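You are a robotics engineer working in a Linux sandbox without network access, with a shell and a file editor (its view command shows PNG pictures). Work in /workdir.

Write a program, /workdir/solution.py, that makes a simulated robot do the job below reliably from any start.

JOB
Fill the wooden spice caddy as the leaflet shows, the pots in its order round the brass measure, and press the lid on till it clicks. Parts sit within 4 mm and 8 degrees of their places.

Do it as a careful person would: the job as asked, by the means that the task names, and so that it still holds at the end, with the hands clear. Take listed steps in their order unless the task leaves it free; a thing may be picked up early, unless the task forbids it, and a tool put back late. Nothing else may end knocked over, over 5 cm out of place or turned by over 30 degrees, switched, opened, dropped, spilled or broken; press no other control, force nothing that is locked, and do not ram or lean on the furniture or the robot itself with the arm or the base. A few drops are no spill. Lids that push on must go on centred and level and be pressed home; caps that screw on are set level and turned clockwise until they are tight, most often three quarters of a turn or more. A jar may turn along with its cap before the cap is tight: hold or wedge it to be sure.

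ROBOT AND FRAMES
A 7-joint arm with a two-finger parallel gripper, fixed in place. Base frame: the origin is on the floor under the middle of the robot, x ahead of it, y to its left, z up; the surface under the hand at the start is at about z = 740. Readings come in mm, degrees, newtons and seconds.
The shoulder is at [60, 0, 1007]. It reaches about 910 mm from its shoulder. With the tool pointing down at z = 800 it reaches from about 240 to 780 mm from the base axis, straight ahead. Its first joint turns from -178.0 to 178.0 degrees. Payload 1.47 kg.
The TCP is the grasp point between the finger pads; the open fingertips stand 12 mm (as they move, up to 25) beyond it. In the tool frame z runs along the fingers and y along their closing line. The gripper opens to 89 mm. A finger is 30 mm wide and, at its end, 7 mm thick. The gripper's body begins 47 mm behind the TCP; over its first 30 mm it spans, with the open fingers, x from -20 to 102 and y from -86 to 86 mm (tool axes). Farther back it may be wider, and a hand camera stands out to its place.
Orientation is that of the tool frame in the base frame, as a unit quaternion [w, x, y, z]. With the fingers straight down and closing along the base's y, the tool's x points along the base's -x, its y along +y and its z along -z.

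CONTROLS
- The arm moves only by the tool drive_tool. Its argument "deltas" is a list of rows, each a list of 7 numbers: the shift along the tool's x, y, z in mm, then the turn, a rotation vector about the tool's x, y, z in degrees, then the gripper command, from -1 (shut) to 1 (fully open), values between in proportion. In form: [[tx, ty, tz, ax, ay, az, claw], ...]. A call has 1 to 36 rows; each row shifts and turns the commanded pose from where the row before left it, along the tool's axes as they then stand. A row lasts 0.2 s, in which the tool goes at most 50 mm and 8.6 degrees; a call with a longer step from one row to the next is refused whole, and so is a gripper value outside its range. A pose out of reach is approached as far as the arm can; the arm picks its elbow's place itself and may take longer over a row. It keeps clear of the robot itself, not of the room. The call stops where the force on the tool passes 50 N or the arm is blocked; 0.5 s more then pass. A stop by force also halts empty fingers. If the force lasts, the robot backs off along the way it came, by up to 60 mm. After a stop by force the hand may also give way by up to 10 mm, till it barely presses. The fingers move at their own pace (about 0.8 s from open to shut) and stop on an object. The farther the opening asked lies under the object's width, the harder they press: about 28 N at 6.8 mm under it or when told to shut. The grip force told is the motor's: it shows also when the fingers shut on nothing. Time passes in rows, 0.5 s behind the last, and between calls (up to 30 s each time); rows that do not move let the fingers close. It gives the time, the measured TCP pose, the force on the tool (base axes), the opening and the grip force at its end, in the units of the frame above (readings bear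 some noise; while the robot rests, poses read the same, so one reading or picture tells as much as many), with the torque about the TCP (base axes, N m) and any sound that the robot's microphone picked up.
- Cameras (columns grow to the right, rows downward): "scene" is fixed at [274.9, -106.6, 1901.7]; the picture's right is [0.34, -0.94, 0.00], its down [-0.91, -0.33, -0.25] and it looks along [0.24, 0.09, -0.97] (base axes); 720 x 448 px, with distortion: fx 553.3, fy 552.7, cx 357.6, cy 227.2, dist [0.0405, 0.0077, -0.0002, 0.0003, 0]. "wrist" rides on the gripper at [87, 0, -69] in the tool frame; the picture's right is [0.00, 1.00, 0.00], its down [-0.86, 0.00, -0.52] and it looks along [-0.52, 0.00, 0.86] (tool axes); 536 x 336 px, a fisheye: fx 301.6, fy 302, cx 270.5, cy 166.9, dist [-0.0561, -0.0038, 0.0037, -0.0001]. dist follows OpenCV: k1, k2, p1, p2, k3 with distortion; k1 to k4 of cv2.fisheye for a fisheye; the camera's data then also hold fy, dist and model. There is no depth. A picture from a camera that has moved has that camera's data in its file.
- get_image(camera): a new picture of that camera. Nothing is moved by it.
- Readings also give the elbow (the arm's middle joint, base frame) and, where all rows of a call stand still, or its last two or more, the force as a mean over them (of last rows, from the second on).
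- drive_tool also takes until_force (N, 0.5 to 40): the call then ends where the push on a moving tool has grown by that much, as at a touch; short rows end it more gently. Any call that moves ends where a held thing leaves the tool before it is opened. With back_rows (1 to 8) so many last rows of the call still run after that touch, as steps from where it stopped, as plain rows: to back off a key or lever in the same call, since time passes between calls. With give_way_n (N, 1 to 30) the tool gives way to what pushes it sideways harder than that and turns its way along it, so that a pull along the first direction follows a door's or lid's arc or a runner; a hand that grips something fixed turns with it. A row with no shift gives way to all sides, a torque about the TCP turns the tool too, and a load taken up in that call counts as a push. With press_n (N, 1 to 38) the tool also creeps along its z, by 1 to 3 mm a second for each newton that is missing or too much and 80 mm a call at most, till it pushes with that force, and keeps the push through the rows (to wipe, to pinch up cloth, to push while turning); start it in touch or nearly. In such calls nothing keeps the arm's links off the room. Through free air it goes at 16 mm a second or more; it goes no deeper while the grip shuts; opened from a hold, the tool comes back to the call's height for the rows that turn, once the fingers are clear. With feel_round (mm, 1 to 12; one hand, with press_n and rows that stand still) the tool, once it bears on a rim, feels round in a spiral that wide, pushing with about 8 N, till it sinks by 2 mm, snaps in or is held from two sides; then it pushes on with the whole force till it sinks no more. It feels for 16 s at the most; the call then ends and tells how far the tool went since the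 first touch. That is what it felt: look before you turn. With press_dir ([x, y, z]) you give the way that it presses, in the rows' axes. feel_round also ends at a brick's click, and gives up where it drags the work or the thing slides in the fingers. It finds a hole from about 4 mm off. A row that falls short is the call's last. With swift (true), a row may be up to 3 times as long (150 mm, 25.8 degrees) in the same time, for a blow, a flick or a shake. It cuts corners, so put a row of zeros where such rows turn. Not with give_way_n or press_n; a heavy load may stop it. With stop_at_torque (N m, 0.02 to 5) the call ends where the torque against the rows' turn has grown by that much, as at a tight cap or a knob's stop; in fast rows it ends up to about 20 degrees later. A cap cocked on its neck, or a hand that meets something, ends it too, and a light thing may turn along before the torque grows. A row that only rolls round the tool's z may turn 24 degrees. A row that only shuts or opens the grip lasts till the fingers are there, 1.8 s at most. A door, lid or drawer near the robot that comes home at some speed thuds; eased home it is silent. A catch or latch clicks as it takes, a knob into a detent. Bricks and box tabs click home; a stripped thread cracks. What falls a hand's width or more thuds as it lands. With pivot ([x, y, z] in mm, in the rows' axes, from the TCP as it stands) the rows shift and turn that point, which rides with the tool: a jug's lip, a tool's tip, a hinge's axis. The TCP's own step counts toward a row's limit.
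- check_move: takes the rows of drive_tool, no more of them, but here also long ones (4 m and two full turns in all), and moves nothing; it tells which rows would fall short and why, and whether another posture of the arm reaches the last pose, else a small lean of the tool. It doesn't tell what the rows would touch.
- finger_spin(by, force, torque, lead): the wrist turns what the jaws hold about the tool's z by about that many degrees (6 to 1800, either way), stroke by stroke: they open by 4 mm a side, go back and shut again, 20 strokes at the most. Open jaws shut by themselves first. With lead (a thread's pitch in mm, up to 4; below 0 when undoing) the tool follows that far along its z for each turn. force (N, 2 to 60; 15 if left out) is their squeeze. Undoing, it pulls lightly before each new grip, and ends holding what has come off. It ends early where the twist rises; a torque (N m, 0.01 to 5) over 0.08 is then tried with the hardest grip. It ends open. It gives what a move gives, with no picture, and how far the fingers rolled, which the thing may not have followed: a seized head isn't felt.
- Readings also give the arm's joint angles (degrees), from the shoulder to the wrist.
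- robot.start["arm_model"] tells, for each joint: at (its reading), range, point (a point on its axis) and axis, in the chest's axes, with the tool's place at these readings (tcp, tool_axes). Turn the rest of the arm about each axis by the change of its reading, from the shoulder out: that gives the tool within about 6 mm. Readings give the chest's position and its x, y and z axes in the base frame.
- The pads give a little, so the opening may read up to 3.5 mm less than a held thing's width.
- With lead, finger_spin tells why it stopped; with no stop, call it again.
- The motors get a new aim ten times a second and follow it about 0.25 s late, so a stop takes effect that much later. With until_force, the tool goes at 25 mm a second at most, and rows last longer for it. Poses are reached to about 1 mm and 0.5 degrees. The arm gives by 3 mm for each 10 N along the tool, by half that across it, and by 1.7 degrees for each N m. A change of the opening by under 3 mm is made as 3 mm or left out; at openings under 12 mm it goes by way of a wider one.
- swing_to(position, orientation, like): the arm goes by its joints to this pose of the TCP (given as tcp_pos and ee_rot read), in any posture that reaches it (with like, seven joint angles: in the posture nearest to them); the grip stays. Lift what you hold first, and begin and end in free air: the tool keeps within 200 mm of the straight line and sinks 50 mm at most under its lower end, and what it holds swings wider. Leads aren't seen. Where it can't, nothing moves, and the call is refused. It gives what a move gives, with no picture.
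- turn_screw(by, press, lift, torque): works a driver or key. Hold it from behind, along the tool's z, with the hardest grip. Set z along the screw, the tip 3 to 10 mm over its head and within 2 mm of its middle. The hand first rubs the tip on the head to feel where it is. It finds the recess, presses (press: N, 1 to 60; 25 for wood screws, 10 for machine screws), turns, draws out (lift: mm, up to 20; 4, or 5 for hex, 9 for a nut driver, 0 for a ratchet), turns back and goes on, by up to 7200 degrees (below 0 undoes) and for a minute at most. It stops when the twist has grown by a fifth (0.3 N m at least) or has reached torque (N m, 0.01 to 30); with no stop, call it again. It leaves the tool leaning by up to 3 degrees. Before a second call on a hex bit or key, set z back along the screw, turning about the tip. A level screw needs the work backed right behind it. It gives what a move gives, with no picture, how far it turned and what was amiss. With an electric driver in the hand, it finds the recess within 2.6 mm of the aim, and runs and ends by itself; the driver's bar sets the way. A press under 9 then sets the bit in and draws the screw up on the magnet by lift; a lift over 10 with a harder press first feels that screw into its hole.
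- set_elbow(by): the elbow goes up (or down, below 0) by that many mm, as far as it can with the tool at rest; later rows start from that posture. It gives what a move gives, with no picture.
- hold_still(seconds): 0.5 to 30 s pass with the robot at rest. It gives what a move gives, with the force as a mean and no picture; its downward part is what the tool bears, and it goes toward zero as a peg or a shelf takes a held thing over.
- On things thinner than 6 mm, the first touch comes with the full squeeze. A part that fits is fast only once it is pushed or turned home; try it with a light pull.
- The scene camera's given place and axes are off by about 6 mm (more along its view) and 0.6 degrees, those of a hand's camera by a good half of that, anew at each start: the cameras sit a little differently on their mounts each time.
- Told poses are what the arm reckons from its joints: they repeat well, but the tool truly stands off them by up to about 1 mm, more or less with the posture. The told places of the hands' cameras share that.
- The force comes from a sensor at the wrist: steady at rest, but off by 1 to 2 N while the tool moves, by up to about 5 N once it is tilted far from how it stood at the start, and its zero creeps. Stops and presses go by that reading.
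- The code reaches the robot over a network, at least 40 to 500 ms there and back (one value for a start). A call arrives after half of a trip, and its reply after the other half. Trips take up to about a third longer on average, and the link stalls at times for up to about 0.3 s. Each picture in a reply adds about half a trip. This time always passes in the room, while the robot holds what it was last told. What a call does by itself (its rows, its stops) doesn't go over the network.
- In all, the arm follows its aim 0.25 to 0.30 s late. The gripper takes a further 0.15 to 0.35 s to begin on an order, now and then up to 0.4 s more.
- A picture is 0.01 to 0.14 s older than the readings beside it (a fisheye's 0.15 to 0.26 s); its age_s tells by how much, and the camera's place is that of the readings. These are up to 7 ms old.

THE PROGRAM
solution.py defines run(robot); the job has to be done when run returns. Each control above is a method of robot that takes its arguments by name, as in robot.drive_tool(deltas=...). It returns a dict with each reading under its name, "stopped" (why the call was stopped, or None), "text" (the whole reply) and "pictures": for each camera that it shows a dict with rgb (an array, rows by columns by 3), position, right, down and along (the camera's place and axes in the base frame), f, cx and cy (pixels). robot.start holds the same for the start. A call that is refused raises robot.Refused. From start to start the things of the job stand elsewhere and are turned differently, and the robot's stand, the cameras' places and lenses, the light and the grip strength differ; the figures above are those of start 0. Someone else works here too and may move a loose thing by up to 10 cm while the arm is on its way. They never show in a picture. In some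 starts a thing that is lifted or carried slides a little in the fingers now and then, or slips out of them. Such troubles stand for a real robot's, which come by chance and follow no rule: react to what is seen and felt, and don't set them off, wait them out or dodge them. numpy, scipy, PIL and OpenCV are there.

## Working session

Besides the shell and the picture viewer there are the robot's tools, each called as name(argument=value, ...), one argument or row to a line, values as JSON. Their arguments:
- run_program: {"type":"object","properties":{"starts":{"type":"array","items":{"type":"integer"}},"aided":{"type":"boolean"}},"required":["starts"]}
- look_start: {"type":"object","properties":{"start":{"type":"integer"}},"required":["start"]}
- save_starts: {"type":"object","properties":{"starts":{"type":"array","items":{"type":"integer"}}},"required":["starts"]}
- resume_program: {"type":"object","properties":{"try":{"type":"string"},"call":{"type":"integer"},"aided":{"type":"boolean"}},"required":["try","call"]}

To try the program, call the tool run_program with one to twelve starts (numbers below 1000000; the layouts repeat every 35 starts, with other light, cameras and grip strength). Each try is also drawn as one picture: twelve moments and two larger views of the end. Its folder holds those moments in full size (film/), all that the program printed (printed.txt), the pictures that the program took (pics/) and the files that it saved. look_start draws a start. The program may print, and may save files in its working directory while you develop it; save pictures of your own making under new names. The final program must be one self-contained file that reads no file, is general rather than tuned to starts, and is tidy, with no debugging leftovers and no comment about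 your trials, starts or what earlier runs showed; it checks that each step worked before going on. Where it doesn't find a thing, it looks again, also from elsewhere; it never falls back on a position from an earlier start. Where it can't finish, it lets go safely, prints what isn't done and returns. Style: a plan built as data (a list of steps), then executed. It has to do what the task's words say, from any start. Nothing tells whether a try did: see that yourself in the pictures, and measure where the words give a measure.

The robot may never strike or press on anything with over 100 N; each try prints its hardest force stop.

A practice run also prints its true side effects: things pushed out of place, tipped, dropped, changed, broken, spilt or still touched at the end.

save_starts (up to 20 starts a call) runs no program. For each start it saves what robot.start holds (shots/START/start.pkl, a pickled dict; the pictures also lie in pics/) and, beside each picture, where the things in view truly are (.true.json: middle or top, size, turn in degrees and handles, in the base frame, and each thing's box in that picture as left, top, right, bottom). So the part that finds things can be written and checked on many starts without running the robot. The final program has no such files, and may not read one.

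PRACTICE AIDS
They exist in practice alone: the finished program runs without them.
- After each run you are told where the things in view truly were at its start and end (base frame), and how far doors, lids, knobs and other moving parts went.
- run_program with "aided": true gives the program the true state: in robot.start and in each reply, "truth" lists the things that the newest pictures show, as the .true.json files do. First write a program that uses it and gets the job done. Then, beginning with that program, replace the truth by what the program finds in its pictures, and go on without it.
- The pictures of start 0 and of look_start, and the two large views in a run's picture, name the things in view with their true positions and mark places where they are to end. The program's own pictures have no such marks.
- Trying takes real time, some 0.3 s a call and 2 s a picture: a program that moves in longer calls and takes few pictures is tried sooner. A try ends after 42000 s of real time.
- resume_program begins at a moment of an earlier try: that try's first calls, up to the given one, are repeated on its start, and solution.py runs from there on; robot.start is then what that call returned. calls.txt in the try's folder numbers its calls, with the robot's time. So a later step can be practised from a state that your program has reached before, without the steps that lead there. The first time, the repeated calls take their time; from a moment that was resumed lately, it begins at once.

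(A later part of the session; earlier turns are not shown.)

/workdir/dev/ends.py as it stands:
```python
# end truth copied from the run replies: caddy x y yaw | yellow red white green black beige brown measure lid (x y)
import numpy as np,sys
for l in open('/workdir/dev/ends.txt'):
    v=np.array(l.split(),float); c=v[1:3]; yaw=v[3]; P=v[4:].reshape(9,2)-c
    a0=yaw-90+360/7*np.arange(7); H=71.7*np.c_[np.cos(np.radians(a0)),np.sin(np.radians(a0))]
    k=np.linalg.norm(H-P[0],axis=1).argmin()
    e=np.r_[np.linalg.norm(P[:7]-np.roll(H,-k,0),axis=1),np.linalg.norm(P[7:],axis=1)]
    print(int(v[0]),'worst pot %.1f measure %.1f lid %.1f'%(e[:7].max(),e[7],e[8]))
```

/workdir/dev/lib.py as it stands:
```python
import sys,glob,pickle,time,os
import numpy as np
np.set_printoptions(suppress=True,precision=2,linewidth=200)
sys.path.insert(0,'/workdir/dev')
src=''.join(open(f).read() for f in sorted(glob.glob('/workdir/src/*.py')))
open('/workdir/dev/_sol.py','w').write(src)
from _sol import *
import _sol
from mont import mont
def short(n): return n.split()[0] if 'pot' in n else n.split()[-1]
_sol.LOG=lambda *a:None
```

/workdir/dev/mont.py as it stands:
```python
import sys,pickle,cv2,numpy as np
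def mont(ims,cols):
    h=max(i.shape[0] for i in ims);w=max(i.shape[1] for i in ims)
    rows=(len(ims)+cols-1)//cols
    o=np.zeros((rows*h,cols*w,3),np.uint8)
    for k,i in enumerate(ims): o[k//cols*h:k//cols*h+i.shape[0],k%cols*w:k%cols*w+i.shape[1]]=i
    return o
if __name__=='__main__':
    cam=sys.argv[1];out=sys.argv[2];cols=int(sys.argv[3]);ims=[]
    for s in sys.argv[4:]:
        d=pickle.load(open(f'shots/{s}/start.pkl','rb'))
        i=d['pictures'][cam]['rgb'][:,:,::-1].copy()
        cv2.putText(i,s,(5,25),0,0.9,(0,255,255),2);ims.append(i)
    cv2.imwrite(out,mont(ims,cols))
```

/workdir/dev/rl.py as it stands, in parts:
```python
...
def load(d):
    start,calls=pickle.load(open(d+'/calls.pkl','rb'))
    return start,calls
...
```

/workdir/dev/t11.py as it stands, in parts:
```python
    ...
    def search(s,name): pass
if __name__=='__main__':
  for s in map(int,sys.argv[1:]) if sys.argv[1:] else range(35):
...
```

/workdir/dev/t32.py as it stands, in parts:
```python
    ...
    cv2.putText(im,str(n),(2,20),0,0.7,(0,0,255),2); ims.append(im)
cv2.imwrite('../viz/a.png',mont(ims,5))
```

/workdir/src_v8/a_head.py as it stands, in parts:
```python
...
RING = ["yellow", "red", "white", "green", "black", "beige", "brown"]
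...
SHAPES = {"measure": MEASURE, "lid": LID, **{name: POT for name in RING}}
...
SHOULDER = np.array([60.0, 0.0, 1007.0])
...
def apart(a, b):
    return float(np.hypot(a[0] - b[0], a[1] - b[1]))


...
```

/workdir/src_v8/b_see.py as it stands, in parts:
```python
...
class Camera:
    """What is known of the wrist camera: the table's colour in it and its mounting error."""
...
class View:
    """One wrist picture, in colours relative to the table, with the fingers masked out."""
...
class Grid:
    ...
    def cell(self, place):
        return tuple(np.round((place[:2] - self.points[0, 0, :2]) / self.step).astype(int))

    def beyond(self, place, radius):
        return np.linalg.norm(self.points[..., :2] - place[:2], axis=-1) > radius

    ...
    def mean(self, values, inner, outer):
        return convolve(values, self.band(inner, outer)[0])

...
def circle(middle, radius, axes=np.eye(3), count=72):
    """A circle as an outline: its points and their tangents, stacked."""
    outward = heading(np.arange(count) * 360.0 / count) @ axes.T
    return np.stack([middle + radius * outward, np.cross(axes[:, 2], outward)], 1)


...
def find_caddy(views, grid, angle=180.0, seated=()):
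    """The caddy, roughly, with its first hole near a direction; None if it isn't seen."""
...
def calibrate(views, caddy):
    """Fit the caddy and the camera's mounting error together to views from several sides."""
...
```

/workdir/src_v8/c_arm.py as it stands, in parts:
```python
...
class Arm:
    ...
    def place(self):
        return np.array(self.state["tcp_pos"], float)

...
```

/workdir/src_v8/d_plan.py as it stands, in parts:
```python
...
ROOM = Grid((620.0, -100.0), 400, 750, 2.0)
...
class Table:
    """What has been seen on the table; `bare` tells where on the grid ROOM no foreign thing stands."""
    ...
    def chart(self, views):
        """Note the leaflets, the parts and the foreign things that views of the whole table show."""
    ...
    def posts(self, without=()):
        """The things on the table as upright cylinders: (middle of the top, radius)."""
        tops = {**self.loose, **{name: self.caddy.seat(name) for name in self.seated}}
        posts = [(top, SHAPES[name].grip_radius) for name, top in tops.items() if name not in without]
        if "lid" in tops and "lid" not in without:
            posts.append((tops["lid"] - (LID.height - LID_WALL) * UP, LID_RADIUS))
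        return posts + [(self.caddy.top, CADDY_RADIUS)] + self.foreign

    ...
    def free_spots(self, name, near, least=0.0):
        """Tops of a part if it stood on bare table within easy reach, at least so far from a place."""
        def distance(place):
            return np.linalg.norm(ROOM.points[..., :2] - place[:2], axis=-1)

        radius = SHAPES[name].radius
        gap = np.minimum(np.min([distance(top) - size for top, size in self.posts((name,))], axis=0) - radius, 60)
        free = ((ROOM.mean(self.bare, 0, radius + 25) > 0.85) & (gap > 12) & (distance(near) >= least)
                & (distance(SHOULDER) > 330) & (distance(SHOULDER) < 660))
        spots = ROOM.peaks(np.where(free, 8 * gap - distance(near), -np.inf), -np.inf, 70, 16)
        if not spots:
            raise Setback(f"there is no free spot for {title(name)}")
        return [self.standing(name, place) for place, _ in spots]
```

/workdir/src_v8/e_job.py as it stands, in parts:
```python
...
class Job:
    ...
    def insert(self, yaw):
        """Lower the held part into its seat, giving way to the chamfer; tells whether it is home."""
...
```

run_program(
  starts=[3174,3175,3176,3177,3178,3179,3180,3181,3182,3183,3184,3185],
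)

```text
start 3174: the program ran to its end; ended at 537 s after 271 calls; force stops 0; side effects: none; picture: runs/035_start3174/film.png
truly, at the start (base frame, mm): round wooden spice caddy middle [650.0, -298.0, 757.0], turned -87.0 degrees; yellow turmeric pot middle [616.0, -121.0, 761.0], turned 111.0 degrees; red chilli pot middle [698.0, -56.0, 761.0], turned 173.0 degrees; white salt pot middle [669.0, 69.0, 761.0], turned -63.0 degrees; green fennel pot middle [859.0, 43.0, 761.0], turned -37.0 degrees; black mustard pot middle [475.0, -211.0, 761.0], turned 33.0 degrees; beige coriander pot middle [475.0, -327.0, 761.0], turned -145.0 degrees; brown cumin pot middle [546.0, 29.0, 761.0], turned 33.0 degrees; brass measure middle [418.0, -445.0, 760.0], turned -50.0 degrees; wooden window lid middle [628.0, -577.0, 777.0], turned 79.0 degrees; blue guide ring middle [545.0, 180.0, 745.0], turned -134.0 degrees; white studded wheel middle [635.0, 180.0, 747.0], turned 141.0 degrees
truly, at the end (base frame, mm): round wooden spice caddy middle [649.0, -297.0, 757.0], turned -87.0 degrees; yellow turmeric pot middle [578.0, -300.0, 781.0], turned 48.0 degrees; red chilli pot middle [607.0, -355.0, 781.0], turned 145.0 degrees; white salt pot middle [668.0, -367.0, 781.0], turned -71.0 degrees; green fennel pot middle [716.0, -326.0, 781.0], turned -97.0 degrees; black mustard pot middle [713.0, -263.0, 781.0], turned 38.0 degrees; beige coriander pot middle [662.0, -226.0, 781.0], turned -127.0 degrees; brown cumin pot middle [602.0, -243.0, 781.0], turned 5.0 degrees; brass measure middle [649.0, -297.0, 780.0], turned -26.0 degrees; wooden window lid middle [649.0, -297.0, 804.0], turned 99.0 degrees; spice caddy leaflet middle [884.0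, -300.0, 873.0], turned -90.0 degrees
seat the green pot: the fingers missed the green pot
seat the green pot: the green pot stands differently than planned for
seat the green pot: what the fingers hold does not look like the green pot
seat the green pot: what the fingers hold does not look like the green pot
The caddy is filled and its lid has clicked home.

start 3175: the program ran to its end; ended at 341 s after 174 calls; force stops 0; side effects: none; picture: runs/035_start3175/film.png
truly, at the start (base frame, mm): round wooden spice caddy middle [402.0, 21.0, 757.0], turned 174.0 degrees; yellow turmeric pot middle [635.0, 93.0, 761.0], turned 163.0 degrees; red chilli pot middle [560.0, 273.0, 761.0], turned 10.0 degrees; white salt pot middle [789.0, 316.0, 761.0], turned 71.0 degrees; green fennel pot middle [668.0, 427.0, 761.0], turned 11.0 degrees; black mustard pot middle [367.0, 203.0, 761.0], turned -39.0 degrees; beige coriander pot middle [640.0, 173.0, 761.0], turned -5.0 degrees; brown cumin pot middle [721.0, 32.0, 761.0], turned 28.0 degrees; brass measure middle [678.0, -81.0, 760.0], turned 17.0 degrees; wooden window lid middle [589.0, -289.0, 777.0], turned -99.0 degrees
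truly, at the end (base frame, mm): round wooden spice caddy middle [402.0, 21.0, 757.0], turned 174.0 degrees; yellow turmeric pot middle [331.0, 13.0, 781.0], turned 86.0 degrees; red chilli pot middle [365.0, -40.0, 781.0], turned -26.0 degrees; white salt pot middle [426.0, -45.0, 781.0], turned 50.0 degrees; green fennel pot middle [469.0, -1.0, 781.0], turned -70.0 degrees; black mustard pot middle [462.0, 61.0, 781.0], turned -64.0 degrees; beige coriander pot middle [409.0, 94.0, 781.0], turned -7.0 degrees; brown cumin pot middle [350.0, 73.0, 781.0], turned 3.0 degrees; brass measure middle [402.0, 22.0, 780.0], turned 28.0 degrees; wooden window lid middle [402.0, 22.0, 804.0], turned -67.0 degrees
The caddy is filled and its lid has clicked home.

start 3176: the program ran to its end; ended at 393 s after 226 calls; force stops 0; side effects: none; picture: runs/035_start3176/film.png
truly, at the start (base frame, mm): round wooden spice caddy middle [669.0, 15.0, 757.0], turned 83.0 degrees; yellow turmeric pot middle [464.0, 244.0, 761.0], turned -53.0 degrees; red chilli pot middle [467.0, -33.0, 761.0], turned 163.0 degrees; white salt pot middle [642.0, 375.0, 761.0], turned 50.0 degrees; green fennel pot middle [499.0, 44.0, 761.0], turned 71.0 degrees; black mustard pot middle [586.0, 202.0, 761.0], turned -34.0 degrees; beige coriander pot middle [746.0, 227.0, 761.0], turned -15.0 degrees; brown cumin pot middle [756.0, 376.0, 761.0], turned -25.0 degrees; brass measure middle [398.0, 121.0, 760.0], turned -178.0 degrees; wooden window lid middle [672.0, -248.0, 777.0], turned 82.0 degrees; blue guide ring middle [595.0, 480.0, 745.0], turned -134.0 degrees; white studded wheel middle [685.0, 480.0, 747.0], turned 141.0 degrees; white studded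 wheel middle [605.0, 570.0, 747.0], turned 107.0 degrees
truly, at the end (base frame, mm): round wooden spice caddy middle [669.0, 15.0, 757.0], turned 83.0 degrees; yellow turmeric pot middle [602.0, -8.0, 781.0], turned -140.0 degrees; red chilli pot middle [644.0, -53.0, 781.0], turned 163.0 degrees; white salt pot middle [707.0, -46.0, 781.0], turned 33.0 degrees; green fennel pot middle [739.0, 6.0, 781.0], turned 35.0 degrees; black mustard pot middle [719.0, 66.0, 781.0], turned -53.0 degrees; beige coriander pot middle [661.0, 87.0, 781.0], turned -25.0 degrees; brown cumin pot middle [608.0, 54.0, 781.0], turned -58.0 degrees; brass measure middle [669.0, 14.0, 780.0], turned 163.0 degrees; wooden window lid middle [669.0, 15.0, 804.0], turned 105.0 degrees; spice caddy leaflet middle [934.0, 0.0, 873.0], turned -90.0 degrees
seat the brown pot: the fingers missed the brown pot
seat the brown pot: the brown pot stands differently than planned for
seat the brown pot: a move was stopped in row 6: the held thing left the tool
seat the brown pot: a move was stopped in row 6: the held thing left the tool
The caddy is filled and its lid has clicked home.

start 3177: the program ran to its end; ended at 352 s after 188 calls; force stops 0; side effects: none; picture: runs/035_start3177/film.png
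truly, at the start (base frame, mm): round wooden spice caddy middle [620.0, 112.0, 757.0], turned -90.0 degrees; yellow turmeric pot middle [762.0, 455.0, 761.0], turned -124.0 degrees; red chilli pot middle [429.0, 270.0, 761.0], turned -53.0 degrees; white salt pot middle [612.0, 302.0, 761.0], turned 42.0 degrees; green fennel pot middle [745.0, 317.0, 761.0], turned 7.0 degrees; black mustard pot middle [536.0, 388.0, 761.0], turned 88.0 degrees; beige coriander pot middle [505.0, 483.0, 761.0], turned -141.0 degrees; brown cumin pot middle [610.0, 441.0, 761.0], turned 80.0 degrees; brass measure middle [436.0, 138.0, 760.0], turned -161.0 degrees; wooden window lid middle [609.0, -195.0, 777.0], turned 49.0 degrees
truly, at the end (base frame, mm): round wooden spice caddy middle [620.0, 112.0, 757.0], turned -90.0 degrees; yellow turmeric pot middle [547.0, 113.0, 781.0], turned -79.0 degrees; red chilli pot middle [574.0, 57.0, 781.0], turned -83.0 degrees; white salt pot middle [635.0, 43.0, 781.0], turned 17.0 degrees; green fennel pot middle [684.0, 81.0, 781.0], turned 30.0 degrees; black mustard pot middle [684.0, 143.0, 781.0], turned 52.0 degrees; beige coriander pot middle [635.0, 182.0, 781.0], turned -171.0 degrees; brown cumin pot middle [575.0, 169.0, 781.0], turned 60.0 degrees; brass measure middle [619.0, 113.0, 780.0], turned -170.0 degrees; wooden window lid middle [620.0, 113.0, 804.0], turned 80.0 degrees; spice caddy leaflet middle [884.0, 100.0, 873.0], turned -90.0 degrees
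The caddy is filled and its lid has clicked home.

start 3178: the program ran to its end; ended at 506 s after 252 calls; force stops 0; side effects: none; picture: runs/035_start3178/film.png
truly, at the start (base frame, mm): round wooden spice caddy middle [636.0, 8.0, 757.0], turned -105.0 degrees; yellow turmeric pot middle [674.0, 358.0, 761.0], turned -140.0 degrees; red chilli pot middle [449.0, 183.0, 761.0], turned 100.0 degrees; white salt pot middle [575.0, 327.0, 761.0], turned -36.0 degrees; green fennel pot middle [677.0, 241.0, 761.0], turned -1.0 degrees; black mustard pot middle [488.0, 264.0, 761.0], turned 165.0 degrees; beige coriander pot middle [818.0, 285.0, 761.0], turned 54.0 degrees; brown cumin pot middle [567.0, 204.0, 761.0], turned 70.0 degrees; brass measure middle [365.0, -56.0, 760.0], turned 79.0 degrees; wooden window lid middle [605.0, -269.0, 777.0], turned 2.0 degrees
truly, at the end (base frame, mm): round wooden spice caddy middle [636.0, 8.0, 757.0], turned -105.0 degrees; yellow turmeric pot middle [566.0, 27.0, 781.0], turned -107.0 degrees; red chilli pot middle [577.0, -34.0, 781.0], turned 70.0 degrees; white salt pot middle [633.0, -63.0, 781.0], turned -75.0 degrees; green fennel pot middle [689.0, -39.0, 781.0], turned 14.0 degrees; black mustard pot middle [707.0, 22.0, 781.0], turned 122.0 degrees; beige coriander pot middle [669.0, 72.0, 781.0], turned 51.0 degrees; brown cumin pot middle [606.0, 74.0, 781.0], turned 55.0 degrees; brass measure middle [636.0, 9.0, 780.0], turned 88.0 degrees; wooden window lid middle [636.0, 8.0, 804.0], turned 112.0 degrees; spice caddy leaflet middle [884.0, 0.0, 873.0], turned -90.0 degrees
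check the filling and set the lid on: a move was stopped in row 9: the held thing left the tool
check the filling and set the lid on: the fingers missed the lid
check the filling and set the lid on: the lid stands differently than planned for
The caddy is filled and its lid has clicked home.

start 3179: the program ran to its end; ended at 368 s after 192 calls; force stops 0; side effects: none; picture: runs/035_start3179/film.png
truly, at the start (base frame, mm): round wooden spice caddy middle [688.0, -79.0, 757.0], turned -89.0 degrees; yellow turmeric pot middle [642.0, 83.0, 761.0], turned -42.0 degrees; red chilli pot middle [528.0, -36.0, 761.0], turned 46.0 degrees; white salt pot middle [757.0, 109.0, 761.0], turned 26.0 degrees; green fennel pot middle [648.0, 168.0, 761.0], turned -125.0 degrees; black mustard pot middle [506.0, 284.0, 761.0], turned 143.0 degrees; beige coriander pot middle [747.0, 225.0, 761.0], turned -69.0 degrees; brown cumin pot middle [911.0, 190.0, 761.0], turned 24.0 degrees; brass measure middle [510.0, 63.0, 760.0], turned 176.0 degrees; wooden window lid middle [595.0, -346.0, 777.0], turned 12.0 degrees
truly, at the end (base frame, mm): round wooden spice caddy middle [688.0, -79.0, 757.0], turned -89.0 degrees; yellow turmeric pot middle [617.0, -79.0, 781.0], turned -123.0 degrees; red chilli pot middle [644.0, -135.0, 781.0], turned 37.0 degrees; white salt pot middle [705.0, -148.0, 781.0], turned 14.0 degrees; green fennel pot middle [754.0, -108.0, 781.0], turned 170.0 degrees; black mustard pot middle [753.0, -46.0, 781.0], turned 107.0 degrees; beige coriander pot middle [705.0, -9.0, 781.0], turned -82.0 degrees; brown cumin pot middle [643.0, -23.0, 781.0], turned 24.0 degrees; brass measure middle [689.0, -79.0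, 780.0], turned 161.0 degrees; wooden window lid middle [689.0, -79.0, 804.0], turned 37.0 degrees; spice caddy leaflet middle [934.0, -100.0, 873.0], turned -90.0 degrees
The caddy is filled and its lid has clicked home.

start 3180: the program ran to its end; ended at 416 s after 212 calls; force stops 0; side effects: none; picture: runs/035_start3180/film.png
truly, at the start (base frame, mm): round wooden spice caddy middle [624.0, -69.0, 757.0], turned -167.0 degrees; yellow turmeric pot middle [751.0, 334.0, 761.0], turned -46.0 degrees; red chilli pot middle [707.0, 169.0, 761.0], turned -4.0 degrees; white salt pot middle [467.0, 183.0, 761.0], turned -92.0 degrees; green fennel pot middle [635.0, 288.0, 761.0], turned 82.0 degrees; black mustard pot middle [852.0, 244.0, 761.0], turned -46.0 degrees; beige coriander pot middle [622.0, 126.0, 761.0], turned -88.0 degrees; brown cumin pot middle [367.0, 67.0, 761.0], turned -110.0 degrees; brass measure middle [534.0, 126.0, 760.0], turned -157.0 degrees; wooden window lid middle [594.0, -380.0, 777.0], turned 159.0 degrees
truly, at the end (base frame, mm): round wooden spice caddy middle [624.0, -69.0, 757.0], turned -167.0 degrees; yellow turmeric pot middle [558.0, -38.0, 781.0], turned -17.0 degrees; red chilli pot middle [559.0, -101.0, 781.0], turned -30.0 degrees; white salt pot middle [608.0, -139.0, 781.0], turned -131.0 degrees; green fennel pot middle [668.0, -124.0, 781.0], turned 78.0 degrees; black mustard pot middle [695.0, -68.0, 781.0], turned -65.0 degrees; beige coriander pot middle [667.0, -12.0, 781.0], turned -101.0 degrees; brown cumin pot middle [607.0, 1.0, 781.0], turned -122.0 degrees; brass measure middle [623.0, -69.0, 780.0], turned -179.0 degrees; wooden window lid middle [624.0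, -69.0, 804.0], turned -175.0 degrees; spice caddy leaflet middle [884.0, -50.0, 873.0], turned -90.0 degrees
check the filling and set the lid on: a move was stopped in row 7: the held thing left the tool
The caddy is filled and its lid has clicked home.

start 3181: the program ran to its end; ended at 403 s after 188 calls; force stops 0; side effects: none; picture: runs/035_start3181/film.png
truly, at the start (base frame, mm): round wooden spice caddy middle [529.0, -48.0, 757.0], turned 3.0 degrees; yellow turmeric pot middle [639.0, 187.0, 761.0], turned -11.0 degrees; red chilli pot middle [316.0, 201.0, 761.0], turned -52.0 degrees; white salt pot middle [816.0, 312.0, 761.0], turned 118.0 degrees; green fennel pot middle [689.0, 70.0, 761.0], turned -8.0 degrees; black mustard pot middle [539.0, 312.0, 761.0], turned 45.0 degrees; beige coriander pot middle [478.0, 119.0, 761.0], turned 0.0 degrees; brown cumin pot middle [693.0, 339.0, 761.0], turned 84.0 degrees; brass measure middle [457.0, -250.0, 760.0], turned -14.0 degrees; wooden window lid middle [626.0, -373.0, 777.0], turned 168.0 degrees; spice caddy leaflet middle [884.0, -50.0, 873.0], turned -90.0 degrees
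truly, at the end (base frame, mm): round wooden spice caddy middle [529.0, -48.0, 757.0], turned 3.0 degrees; yellow turmeric pot middle [457.0, -35.0, 781.0], turned 36.0 degrees; red chilli pot middle [474.0, -95.0, 781.0], turned -104.0 degrees; white salt pot middle [532.0, -119.0, 781.0], turned 81.0 degrees; green fennel pot middle [588.0, -90.0, 781.0], turned -74.0 degrees; black mustard pot middle [598.0, -28.0, 781.0], turned 4.0 degrees; beige coriander pot middle [557.0, 19.0, 781.0], turned -14.0 degrees; brown cumin pot middle [494.0, 15.0, 781.0], turned 58.0 degrees; wooden window lid middle [530.0, -48.0, 804.0], turned -164.0 degrees
The caddy is filled and its lid has clicked home.

start 3182: the program ran to its end; ended at 413 s after 206 calls; force stops 0; side effects: none; picture: runs/035_start3182/film.png
truly, at the start (base frame, mm): round wooden spice caddy middle [517.0, 24.0, 757.0], turned 85.0 degrees; yellow turmeric pot middle [554.0, 355.0, 761.0], turned -120.0 degrees; red chilli pot middle [707.0, 75.0, 761.0], turned -32.0 degrees; white salt pot middle [644.0, 194.0, 761.0], turned 48.0 degrees; green fennel pot middle [824.0, 332.0, 761.0], turned -75.0 degrees; black mustard pot middle [538.0, 219.0, 761.0], turned 35.0 degrees; beige coriander pot middle [657.0, 313.0, 761.0], turned 60.0 degrees; brown cumin pot middle [405.0, 217.0, 761.0], turned 159.0 degrees; brass measure middle [547.0, -160.0, 760.0], turned 0.0 degrees; wooden window lid middle [658.0, -341.0, 777.0], turned 95.0 degrees; blue guide ring middle [545.0, 480.0, 745.0], turned -134.0 degrees; white studded wheel middle [555.0, 570.0, 747.0], turned 107.0 degrees; white studded wheel middle [635.0, 480.0, 747.0], turned 141.0 degrees
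truly, at the end (base frame, mm): round wooden spice caddy middle [517.0, 24.0, 757.0], turned 85.0 degrees; yellow turmeric pot middle [450.0, -2.0, 781.0], turned 149.0 degrees; red chilli pot middle [495.0, -45.0, 781.0], turned -59.0 degrees; white salt pot middle [556.0, -36.0, 781.0], turned 45.0 degrees; green fennel pot middle [588.0, 18.0, 781.0], turned -107.0 degrees; black mustard pot middle [566.0, 76.0, 781.0], turned 19.0 degrees; beige coriander pot middle [506.0, 95.0, 781.0], turned 43.0 degrees; brown cumin pot middle [455.0, 60.0, 781.0], turned 136.0 degrees; wooden window lid middle [517.0, 24.0, 804.0], turned 128.0 degrees; spice caddy leaflet middle [871.0, 50.0, 873.0], turned -90.0 degrees
seat the white pot: a move was stopped in row 7: the held thing left the tool
The caddy is filled and its lid has clicked home.

start 3183: the program ran to its end; ended at 360 s after 201 calls; force stops 0; side effects: none; picture: runs/035_start3183/film.png
truly, at the start (base frame, mm): round wooden spice caddy middle [652.0, 46.0, 757.0], turned -94.0 degrees; yellow turmeric pot middle [465.0, 381.0, 761.0], turned -113.0 degrees; red chilli pot middle [394.0, 72.0, 761.0], turned -11.0 degrees; white salt pot middle [763.0, 276.0, 761.0], turned 49.0 degrees; green fennel pot middle [656.0, 367.0, 761.0], turned -106.0 degrees; black mustard pot middle [574.0, 303.0, 761.0], turned 101.0 degrees; beige coriander pot middle [460.0, 210.0, 761.0], turned 4.0 degrees; brown cumin pot middle [673.0, 243.0, 761.0], turned -164.0 degrees; brass measure middle [436.0, 0.0, 760.0], turned 139.0 degrees; wooden window lid middle [580.0, -244.0, 777.0], turned 99.0 degrees
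truly, at the end (base frame, mm): round wooden spice caddy middle [652.0, 46.0, 757.0], turned -94.0 degrees; yellow turmeric pot middle [580.0, 51.0, 781.0], turned -85.0 degrees; red chilli pot middle [602.0, -7.0, 781.0], turned -23.0 degrees; white salt pot middle [661.0, -26.0, 781.0], turned 82.0 degrees; green fennel pot middle [714.0, 9.0, 781.0], turned -91.0 degrees; black mustard pot middle [718.0, 72.0, 781.0], turned 66.0 degrees; beige coriander pot middle [673.0, 114.0, 781.0], turned -14.0 degrees; brown cumin pot middle [611.0, 106.0, 781.0], turned -176.0 degrees; brass measure middle [651.0, 45.0, 780.0], turned 144.0 degrees; wooden window lid middle [652.0, 46.0, 804.0], turned 129.0 degrees; spice caddy leaflet middle [884.0, 0.0, 873.0], turned -90.0 degrees
seat the white pot: the fingers missed the white pot
seat the white pot: the white pot stands differently than planned for
seat the white pot: the white pot stands differently than planned for
The caddy is filled and its lid has clicked home.

start 3184: the program ran to its end; ended at 404 s after 223 calls; force stops 0; side effects: none; picture: runs/035_start3184/film.png
truly, at the start (base frame, mm): round wooden spice caddy middle [642.0, -44.0, 757.0], turned -85.0 degrees; yellow turmeric pot middle [560.0, 330.0, 761.0], turned -127.0 degrees; red chilli pot middle [703.0, 331.0, 761.0], turned 50.0 degrees; white salt pot middle [868.0, 274.0, 761.0], turned 169.0 degrees; green fennel pot middle [541.0, 154.0, 761.0], turned -77.0 degrees; black mustard pot middle [651.0, 167.0, 761.0], turned 43.0 degrees; beige coriander pot middle [404.0, 153.0, 761.0], turned -135.0 degrees; brown cumin pot middle [452.0, 1.0, 761.0], turned 93.0 degrees; brass measure middle [401.0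, -85.0, 760.0], turned 175.0 degrees; wooden window lid middle [519.0, -359.0, 777.0], turned 74.0 degrees
truly, at the end (base frame, mm): round wooden spice caddy middle [642.0, -43.0, 757.0], turned -85.0 degrees; yellow turmeric pot middle [570.0, -49.0, 781.0], turned 135.0 degrees; red chilli pot middle [604.0, -103.0, 781.0], turned 13.0 degrees; white salt pot middle [664.0, -111.0, 781.0], turned 158.0 degrees; green fennel pot middle [710.0, -67.0, 781.0], turned -141.0 degrees; black mustard pot middle [705.0, -5.0, 781.0], turned 27.0 degrees; beige coriander pot middle [652.0, 29.0, 781.0], turned -159.0 degrees; brown cumin pot middle [593.0, 10.0, 781.0], turned 95.0 degrees; brass measure middle [642.0, -43.0, 780.0], turned -177.0 degrees; wooden window lid middle [642.0, -43.0, 803.0], turned 108.0 degrees; spice caddy leaflet middle [881.0, -62.0, 873.0], turned -90.0 degrees
seat the beige pot: the fingers missed the beige pot
seat the beige pot: the beige pot stands differently than planned for
seat the brown pot: a move was stopped in row 7: the held thing left the tool
The caddy is filled and its lid has clicked home.

start 3185: the program ran to its end; ended at 302 s after 173 calls; force stops 0; side effects: none; picture: runs/035_start3185/film.png
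truly, at the start (base frame, mm): round wooden spice caddy middle [646.0, -7.0, 757.0], turned -86.0 degrees; yellow turmeric pot middle [786.0, 341.0, 761.0], turned 13.0 degrees; red chilli pot middle [347.0, 250.0, 761.0], turned -86.0 degrees; white salt pot middle [724.0, 170.0, 761.0], turned -53.0 degrees; green fennel pot middle [692.0, 329.0, 761.0], turned -34.0 degrees; black mustard pot middle [587.0, 156.0, 761.0], turned 62.0 degrees; beige coriander pot middle [455.0, 273.0, 761.0], turned 22.0 degrees; brown cumin pot middle [594.0, 326.0, 761.0], turned -131.0 degrees; brass measure middle [459.0, -12.0, 760.0], turned -170.0 degrees; wooden window lid middle [588.0, -335.0, 777.0], turned -59.0 degrees
truly, at the end (base frame, mm): round wooden spice caddy middle [646.0, -7.0, 757.0], turned -86.0 degrees; yellow turmeric pot middle [575.0, -12.0, 781.0], turned -89.0 degrees; red chilli pot middle [606.0, -66.0, 781.0], turned -135.0 degrees; white salt pot middle [667.0, -75.0, 781.0], turned -80.0 degrees; green fennel pot middle [713.0, -32.0, 781.0], turned -110.0 degrees; black mustard pot middle [709.0, 30.0, 781.0], turned 48.0 degrees; beige coriander pot middle [657.0, 63.0, 781.0], turned -6.0 degrees; brown cumin pot middle [598.0, 46.0, 781.0], turned -158.0 degrees; brass measure middle [646.0, -8.0, 780.0], turned -170.0 degrees; wooden window lid middle [646.0, -7.0, 803.0], turned -28.0 degrees; spice caddy leaflet middle [877.0, -5.0, 873.0], turned -91.0 degrees
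The caddy is filled and its lid has clicked home.
```

```bash
cd /workdir; cat > dev/ends.txt <<'E'
3174 649 -297 -87 578 -300 607 -355 668 -367 716 -326 713 -263 662 -226 602 -243 649 -297 649 -297
3175 402 21 174 331 13 365 -40 426 -45 469 -1 462 61 409 94 350 73 402 22 402 22
3176 669 15 83 602 -8 644 -53 707 -46 739 6 719 66 661 87 608 54 669 14 669 15
3177 620 112 -90 547 113 574 57 635 43 684 81 684 143 635 182 575 169 619 113 620 113
3178 636 8 -105 566 27 577 -34 633 -63 689 -39 707 22 669 72 606 74 636 9 636 8
3179 688 -79 -89 617 -79 644 -135 705 -148 754 -108 753 -46 705 -9 643 -23 689 -79 689 -79
3180 624 -69 -167 558 -38 559 -101 608 -139 668 -124 695 -68 667 -12 607 1 623 -69 624 -69
3181 529 -48 3 457 -35 474 -95 532 -119 588 -90 598 -28 557 19 494 15 nan nan 530 -48
3182 517 24 85 450 -2 495 -45 556 -36 588 18 566 76 506 95 455 60 nan nan 517 24
3183 652 46 -94 580 51 602 -7 661 -26 714 9 718 72 673 114 611 106 651 45 652 46
3184 642 -43 -85 570 -49 604 -103 664 -111 710 -67 705 -5 652 29 593 10 642 -43 642 -43
3185 646 -7 -86 575 -12 606 -66 667 -75 713 -32 709 30 657 63 598 46 646 -8 646 -7
E
python3 dev/ends.py; ls runs/035_start3174/pics | grep png | tr '\n' ' ' | sed 's/_wrist.png//g'; echo; for s in 3181 3182; do ls runs/035_start$s/pics | grep png | tail -6 | tr '\n' ' '; echo; done
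```

```text
3174 worst pot 1.6 measure 0.0 lid 0.0
3175 worst pot 1.9 measure 1.0 lid 1.0
3176 worst pot 1.4 measure 1.0 lid 0.0
3177 worst pot 1.7 measure 1.4 lid 1.0
3178 worst pot 1.4 measure 1.0 lid 0.0
3179 worst pot 2.3 measure 1.0 lid 1.0
3180 worst pot 1.8 measure 1.0 lid 0.0
3181 worst pot 1.5 measure nan lid 1.0
3182 worst pot 1.2 measure nan lid 0.0
3183 worst pot 2.3 measure 1.4 lid 0.0
3184 worst pot 1.9 measure 0.0 lid 0.0
3185 worst pot 1.6 measure 1.0 lid 0.0
000_scene.png 000 002 005 007 010 012 015 017 020 022 025 031 035 043 045 052 056 064 066 073 076 084 089 100 102 108 117 123 129 133 136 138 141 146 152 154 156 159 161 167 170 179 188 198 200 206 209 216 218 223 227 233 235 241 244 250 253 258 261 270 272 274 280 288 294 297 303 
196_wrist.png 198_wrist.png 200_wrist.png 206_wrist.png 209_wrist.png 216_wrist.png 
215_wrist.png 217_wrist.png 219_wrist.png 225_wrist.png 228_wrist.png 235_wrist.png 
```

```bash
cd /workdir; python3 - <<'E'
import sys,glob; sys.path.insert(0,'dev')
from mont import mont
import cv2
ims=[]
def add(s,n):
    i=cv2.imread(f'runs/035_start{s}/pics/{n}_wrist.png'); i=cv2.resize(i,None,fx=.7,fy=.7); cv2.putText(i,f'{s} {n}',(5,20),0,0.6,(0,255,255),2); ims.append(i)
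for n in ('123','129','146','152','161','167'): add(3174,n)
add(3181,'198'); add(3182,'217')
cv2.imwrite('viz/a.png',mont(ims,4))
E
```

```text
(no output)
```

View /workdir/viz/a.png

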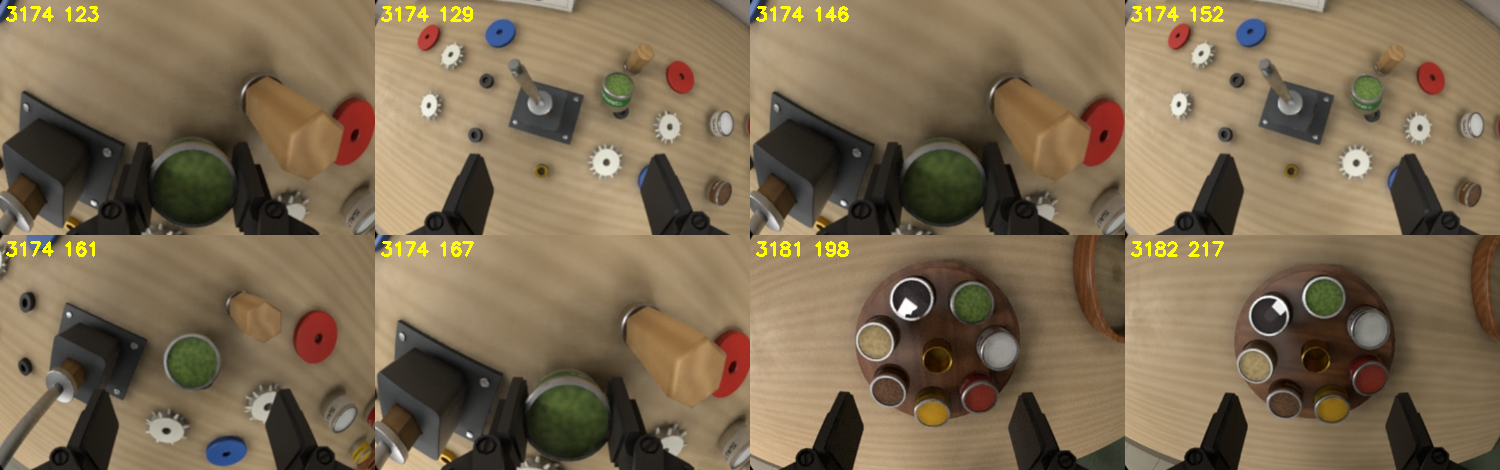

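```bash
cd /workdir; python3 - <<'E'
import sys,glob,json; sys.path.insert(0,'dev')
from mont import mont
import cv2
ims=[]
def add(s,n):
    i=cv2.imread(f'runs/035_start{s}/pics/{n}_wrist.png'); i=cv2.resize(i,None,fx=.7,fy=.7); cv2.putText(i,f'{s} {n}',(5,20),0,0.6,(0,255,255),2); ims.append(i)
    print(n,json.load(open(f'runs/035_start{s}/pics/{n}_wrist.json')).get('position'))
for n in ('005','100','102','108','117','136','138','188'): add(3174,n)
cv2.imwrite('viz/a.png',mont(ims,4))
E
```

```text
005 [643.3, -11.8, 1198.5]
100 [913.2, 47.0, 950.6]
102 [913.8, 120.6, 960.6]
108 [913.7, 119.8, 890.8]
117 [720.8, 312.2, 939.7]
136 [744.7, 260.4, 985.3]
138 [692.8, 369.6, 985.7]
188 [744.1, -359.2, 957.2]
```

View /workdir/viz/a.png

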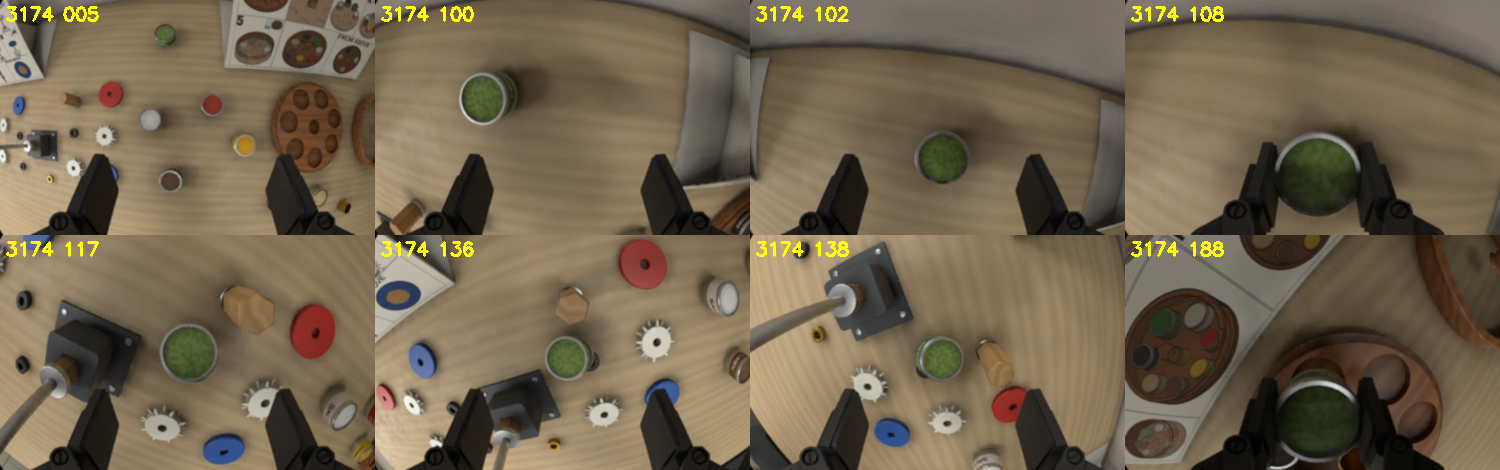

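```bash
cd /workdir; cat dev/rep.py | head -30; ls runs/*/calls.pkl | awk -F'[/_]' '{r[$2]=r[$2]" "substr($3,6)} END{for(k in r) print k":"r[k]}' | sort | tail -22 | cut -c1-90; ls runs/035_start3174/pics | head -4; cat runs/035_start3174/pics/002_wrist.json | tr -d ' \n' | cut -c1-500
```

```text
import sys,glob,re
# short report of a run's logs
for d in sorted(glob.glob('/workdir/runs/'+sys.argv[1]+'*'),key=lambda d:int(d.split('start')[1])):
    L=open(d+'/log.txt').read().splitlines(); print('==',d.split('/')[-1],L[-1].split()[0])
    for l in L:
        w=l.split(); nums=[float(x) for x in re.findall(r'-?\d+\.\d*',l)]
        k=w[1] if len(w)>1 and l.startswith('#') else 'other'
        show=k in('STOP','SETBACK','REFUSED','CRASH','other','found','shift','felt','fallen','right')
        if k=='HEARD' and w[2]!='snap': show=True
        if k=='held' and (max(map(abs,nums[:4]))>1.5 or nums[-1]<0.5): show=True
        if k=='caddy' and (max(map(abs,nums[:4]))>1.2 or nums[-1]<0.6): show=True
        if k=='after' and (max(map(abs,nums[:2]))>2 or nums[-1]<0.55): show=True
        if k=='spot' and (w[3]=='False' or nums[-1]<0.55): show=True
        if k=='gripped' and nums[-1]<0.5: show=True
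        if k=='calib' and nums[-1]<0.85: show=True
        if k=='eased' and nums[2]>2: show=True
        if k=='down' and abs(nums[2])>2.5: show=True
        if k=='press' and (w[2]!='20' or nums[2]>2): show=True
        if show: print('  ',re.sub(r'\s+',' ',l)[:170])
    print('   eased',sum(' eased ' in l for l in L),'of',sum(' insert ' in l for l in L),'snap',[l.split()[0] for l in L if 'HEARD snap' in l])
008: 0
009: 0
010: 0
011: 0
012: 0
013: 12 2 4 5 6 8
014: 1 15 16 2 22 8
015: 22
016: 22 57
017: 13 15 18 20 21 22 27 29 3 7
018: 14 17 23 24 26 28 29 7
019: 0 10 11 12 2 4 5 6 8 9
020: 0 2 4 5 6 8
021: 1 16 19 25 30 32 33 34
022: 13 16 19 20 27 33
026: 1083
027: 13 21 22
028: 13 20 7
029: 11 16 29 3 30 32
030: 1 13 18 9
033: 19 20 22
034: 16 17 19
000_scene.json
000_scene.png
000_wrist.json
000_wrist.png
{"position":[604.6,-0.2,1259.8],"right":[0.0019,-1.0,-0.0028],"down":[-0.9996,-0.0018,-0.0263],"along":[0.0263,0.0028,-0.9996],"f":301.6,"cx":270.5,"cy":166.9,"fy":302.0,"dist":[-0.0561,-0.0038,0.0037,-0.0001],"model":"fisheye","age_s":0.195}
```

```bash
cd /workdir/dev; cat > t40.py <<'E'
# surveys replayed from the saved pictures of unaided runs -> tables.pkl
from lib import *
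import json,cv2,re
from multiprocessing import Pool
def table_of(d):
    P=[]
    for f in sorted(glob.glob(d+'/pics/*_wrist.png'))[1:10]:
        p=json.load(open(f[:-3]+'json')); p['rgb']=cv2.imread(f)[...,::-1].copy(); P.append(p)
    cam=Camera(); V=[View(p,cam,89.) for p in P]; views,near=V[:5],V[5:]
    rough=find_caddy(views[:1],ROOM); caddy,mount,s=calibrate(near+views[-2:],rough)
    t=Table(); t.caddy=caddy; cam.mount=mount; VV=[View(v.lens,cam,89.) for v in views+near[:1]]; t.chart(VV)
    return int(d.split('start')[1]),t.__dict__,s
if __name__=='__main__':
    D=sorted(glob.glob('../runs/03[125]_*')+glob.glob('../runs/02[345]_*'))
    R=Pool(2).map(table_of,D); pickle.dump({n:t for n,t,s in R},open('tables.pkl','wb')); print(len(R),min(s for _,_,s in R),[(n,len(t['loose'])) for n,t,s in R if len(t['loose'])!=9])
E
time python3 t40.py; cat > t41.py <<'E'
from lib import *
import cv2
T=pickle.load(open('tables.pkl','rb'))
def tab(n):
    t=Table(); t.__dict__.update(pickle.loads(pickle.dumps(T[n]))); return t
def px(p): i,j=ROOM.cell(np.asarray(p)); return (int(ROOM.points.shape[1]-1-j),int(ROOM.points.shape[0]-1-i))
def draw(n):
    t=tab(n); im=np.repeat((t.bare[::-1,::-1]*255).clip(0,255).astype(np.uint8)[...,None],3,2).copy()
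    for top,r in t.posts(): cv2.circle(im,px(top),int(r/2),(255,0,0),1)
    far=max(RING,key=lambda k:apart(t.loose[k],SHOULDER))
    for name,col in((far,(0,0,255)),('lid',(0,160,0))):
        for k,s in enumerate(t.free_spots(name,t.loose[name])[:4]): cv2.circle(im,px(s),int(SHAPES[name].radius/2),col,3 if k==0 else 1)
    cv2.putText(im,str(n),(5,25),0,.9,(0,255,255),2); return cv2.resize(im,None,fx=.66,fy=.66,interpolation=cv2.INTER_AREA)
if __name__=='__main__': cv2.imwrite('../viz/a.png',mont([draw(int(n)) for n in sys.argv[1:]],3))
E
python3 t41.py 3174 2107 2109 2115 2116 2121
```

```text
Still running in the background as job /tmp/bash_jobs.1000/f3966d4604b7 (pid 11154).
```

View /workdir/viz/a.png

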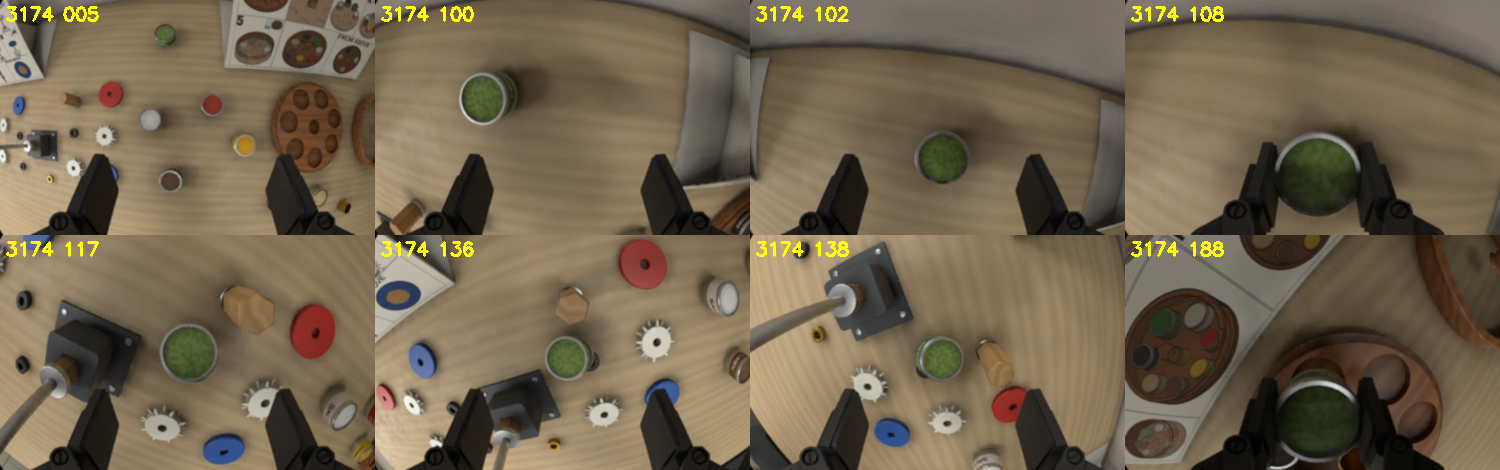

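```bash
cat /tmp/bash_jobs.1000/f3966d4604b7/stdout /tmp/bash_jobs.1000/f3966d4604b7/stderr
```

```text
71 0.7732049129382755 []

real	9m45.431s
user	19m7.582s
sys	0m8.476s
```

View /workdir/viz/a.png

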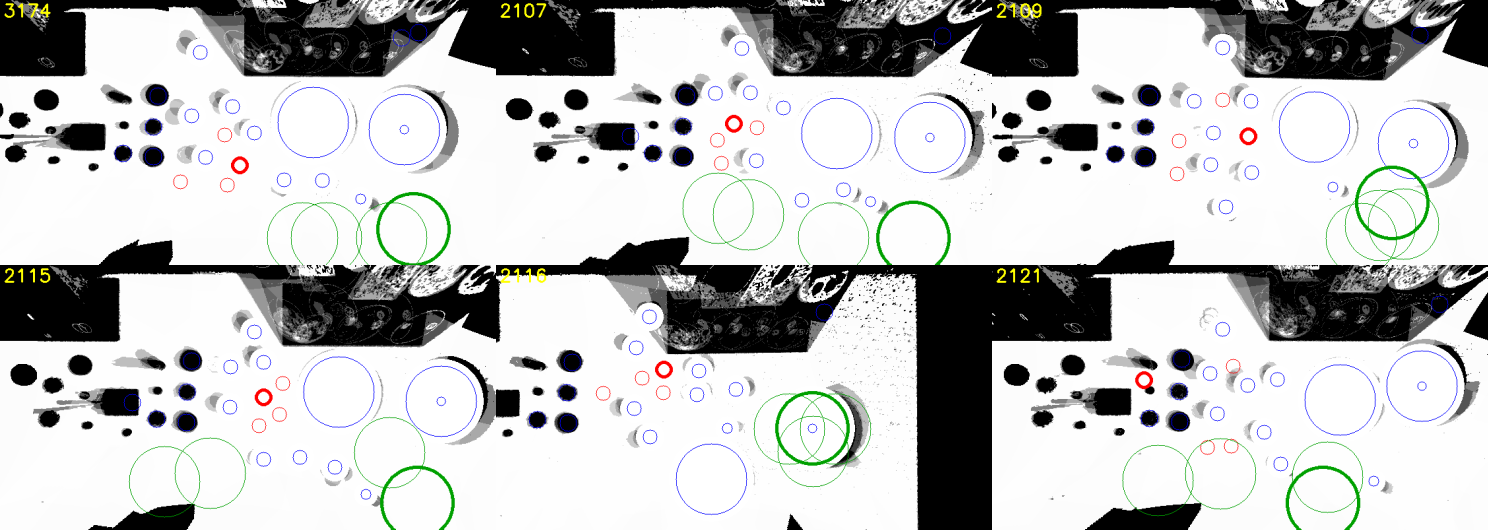

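```bash
cd /workdir/dev; cat > t42.py <<'E'
# distance of the chosen spots from things that are not bare table, over all stages of the job
from t41 import *
ORDER=('measure','beige','black','green','white','brown','red','yellow','lid')
G=[];none=0;few=0
for n in T:
    t=tab(n); taken=ROOM.mean(t.bare,0,6)<0.25
    for top,r in t.posts()[:11]: taken&=ROOM.beyond(top,r+60)
    D=cv2.distanceTransform((~taken).astype(np.uint8),cv2.DIST_L2,5)*2
    for k in ORDER:
        try:
            S=t.free_spots(k,t.loose[k]); few+=len(S)<4
            G.append((k=='lid',D[ROOM.cell(S[0])]-SHAPES[k].radius,min(D[ROOM.cell(s)] for s in S[:4])-SHAPES[k].radius,min(D[ROOM.cell(s)] for s in S)-SHAPES[k].radius,apart(S[0],t.loose[k]),min(apart(S[0],p)-r for p,r in t.posts((k,)))-SHAPES[k].radius))
        except Setback: none+=1; print('none',n,k)
        t.loose.pop(k); t.seated.append(k)
G=np.array(G); print('none',none,'few',few)
for lid in (0,1): print('lid' if lid else 'pots','\n',np.percentile(G[G[:,0]==lid][:,1:],[0,2,10,50,100],axis=0).round().T)
E
python3 t42.py; cd ..; python3 - <<'E'
def sub(f,a,b):
    s=open(f).read(); assert s.count(a)==1,(f,a,s.count(a)); open(f,'w').write(s.replace(a,b))
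sub('src/d_plan.py','''        """Tops of a part if it stood on bare table within easy reach, at least so far from a place."""
''','''        """Tops of a part if it stood on bare table within easy reach, at least so far from a place.

        Things whose height is not known are given twice the berth of the others.
        """
''')
sub('src/d_plan.py','''        radius = SHAPES[name].radius
        gap = np.minimum(np.min([distance(top) - size for top, size in self.posts((name,))], axis=0) - radius, 60)
        free = ((ROOM.mean(self.bare, 0, radius + 25) > 0.85) & (gap > 12) & (distance(near) >= least)
                & (distance(SHOULDER) > 330) & (distance(SHOULDER) < 660))
''','''        radius, bare = SHAPES[name].radius, (ROOM.mean(self.bare, 0, 6) > 0.4).astype(np.uint8)
        known = np.min([distance(top) - size for top, size in self.posts((name,))], axis=0) - radius
        unknown = ROOM.step * cv2.distanceTransform(bare, cv2.DIST_L2, 5) - radius
        gap = np.minimum(np.minimum(known, unknown / 2), 60)
        free = ((ROOM.mean(self.bare, 0, radius + 25) > 0.85) & (gap > 12) & (distance(near) >= least)
                & (distance(SHOULDER) > 330) & (distance(SHOULDER) < 660))
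''')
E
cd dev; python3 t42.py;  python3 t41.py 3174 2107 2109 2115 2116 2121
```

```text
none 0 few 0
pots 
 [[  2.  59.  71. 151. 438.]
 [-14.  46.  59.  99. 438.]
 [-23. -15.  20.  59. 288.]
 [  0.   0.   0.   4. 362.]
 [ 40.  54.  60.  64. 255.]]
lid 
 [[ 50.  56.  62. 120. 300.]
 [ 35.  36.  43.  82. 300.]
 [-28. -26. -24.  -5. 142.]
 [  0.   0.   0.  15. 278.]
 [ 60.  60.  60.  71. 148.]]
none 0 few 0
pots 
 [[ 71. 103. 121. 173. 438.]
 [ 51.  82. 101. 132. 438.]
 [ 28.  51.  60. 100. 288.]
 [  0.   0.   0.  22. 415.]
 [ 33.  43.  58.  62. 255.]]
lid 
 [[ 70.  76.  87. 107. 300.]
 [ 53.  56.  61.  88. 300.]
 [ 25.  26.  27.  35. 142.]
 [ 34.  40.  61. 167. 382.]
 [ 24.  27.  34.  50.  62.]]
```

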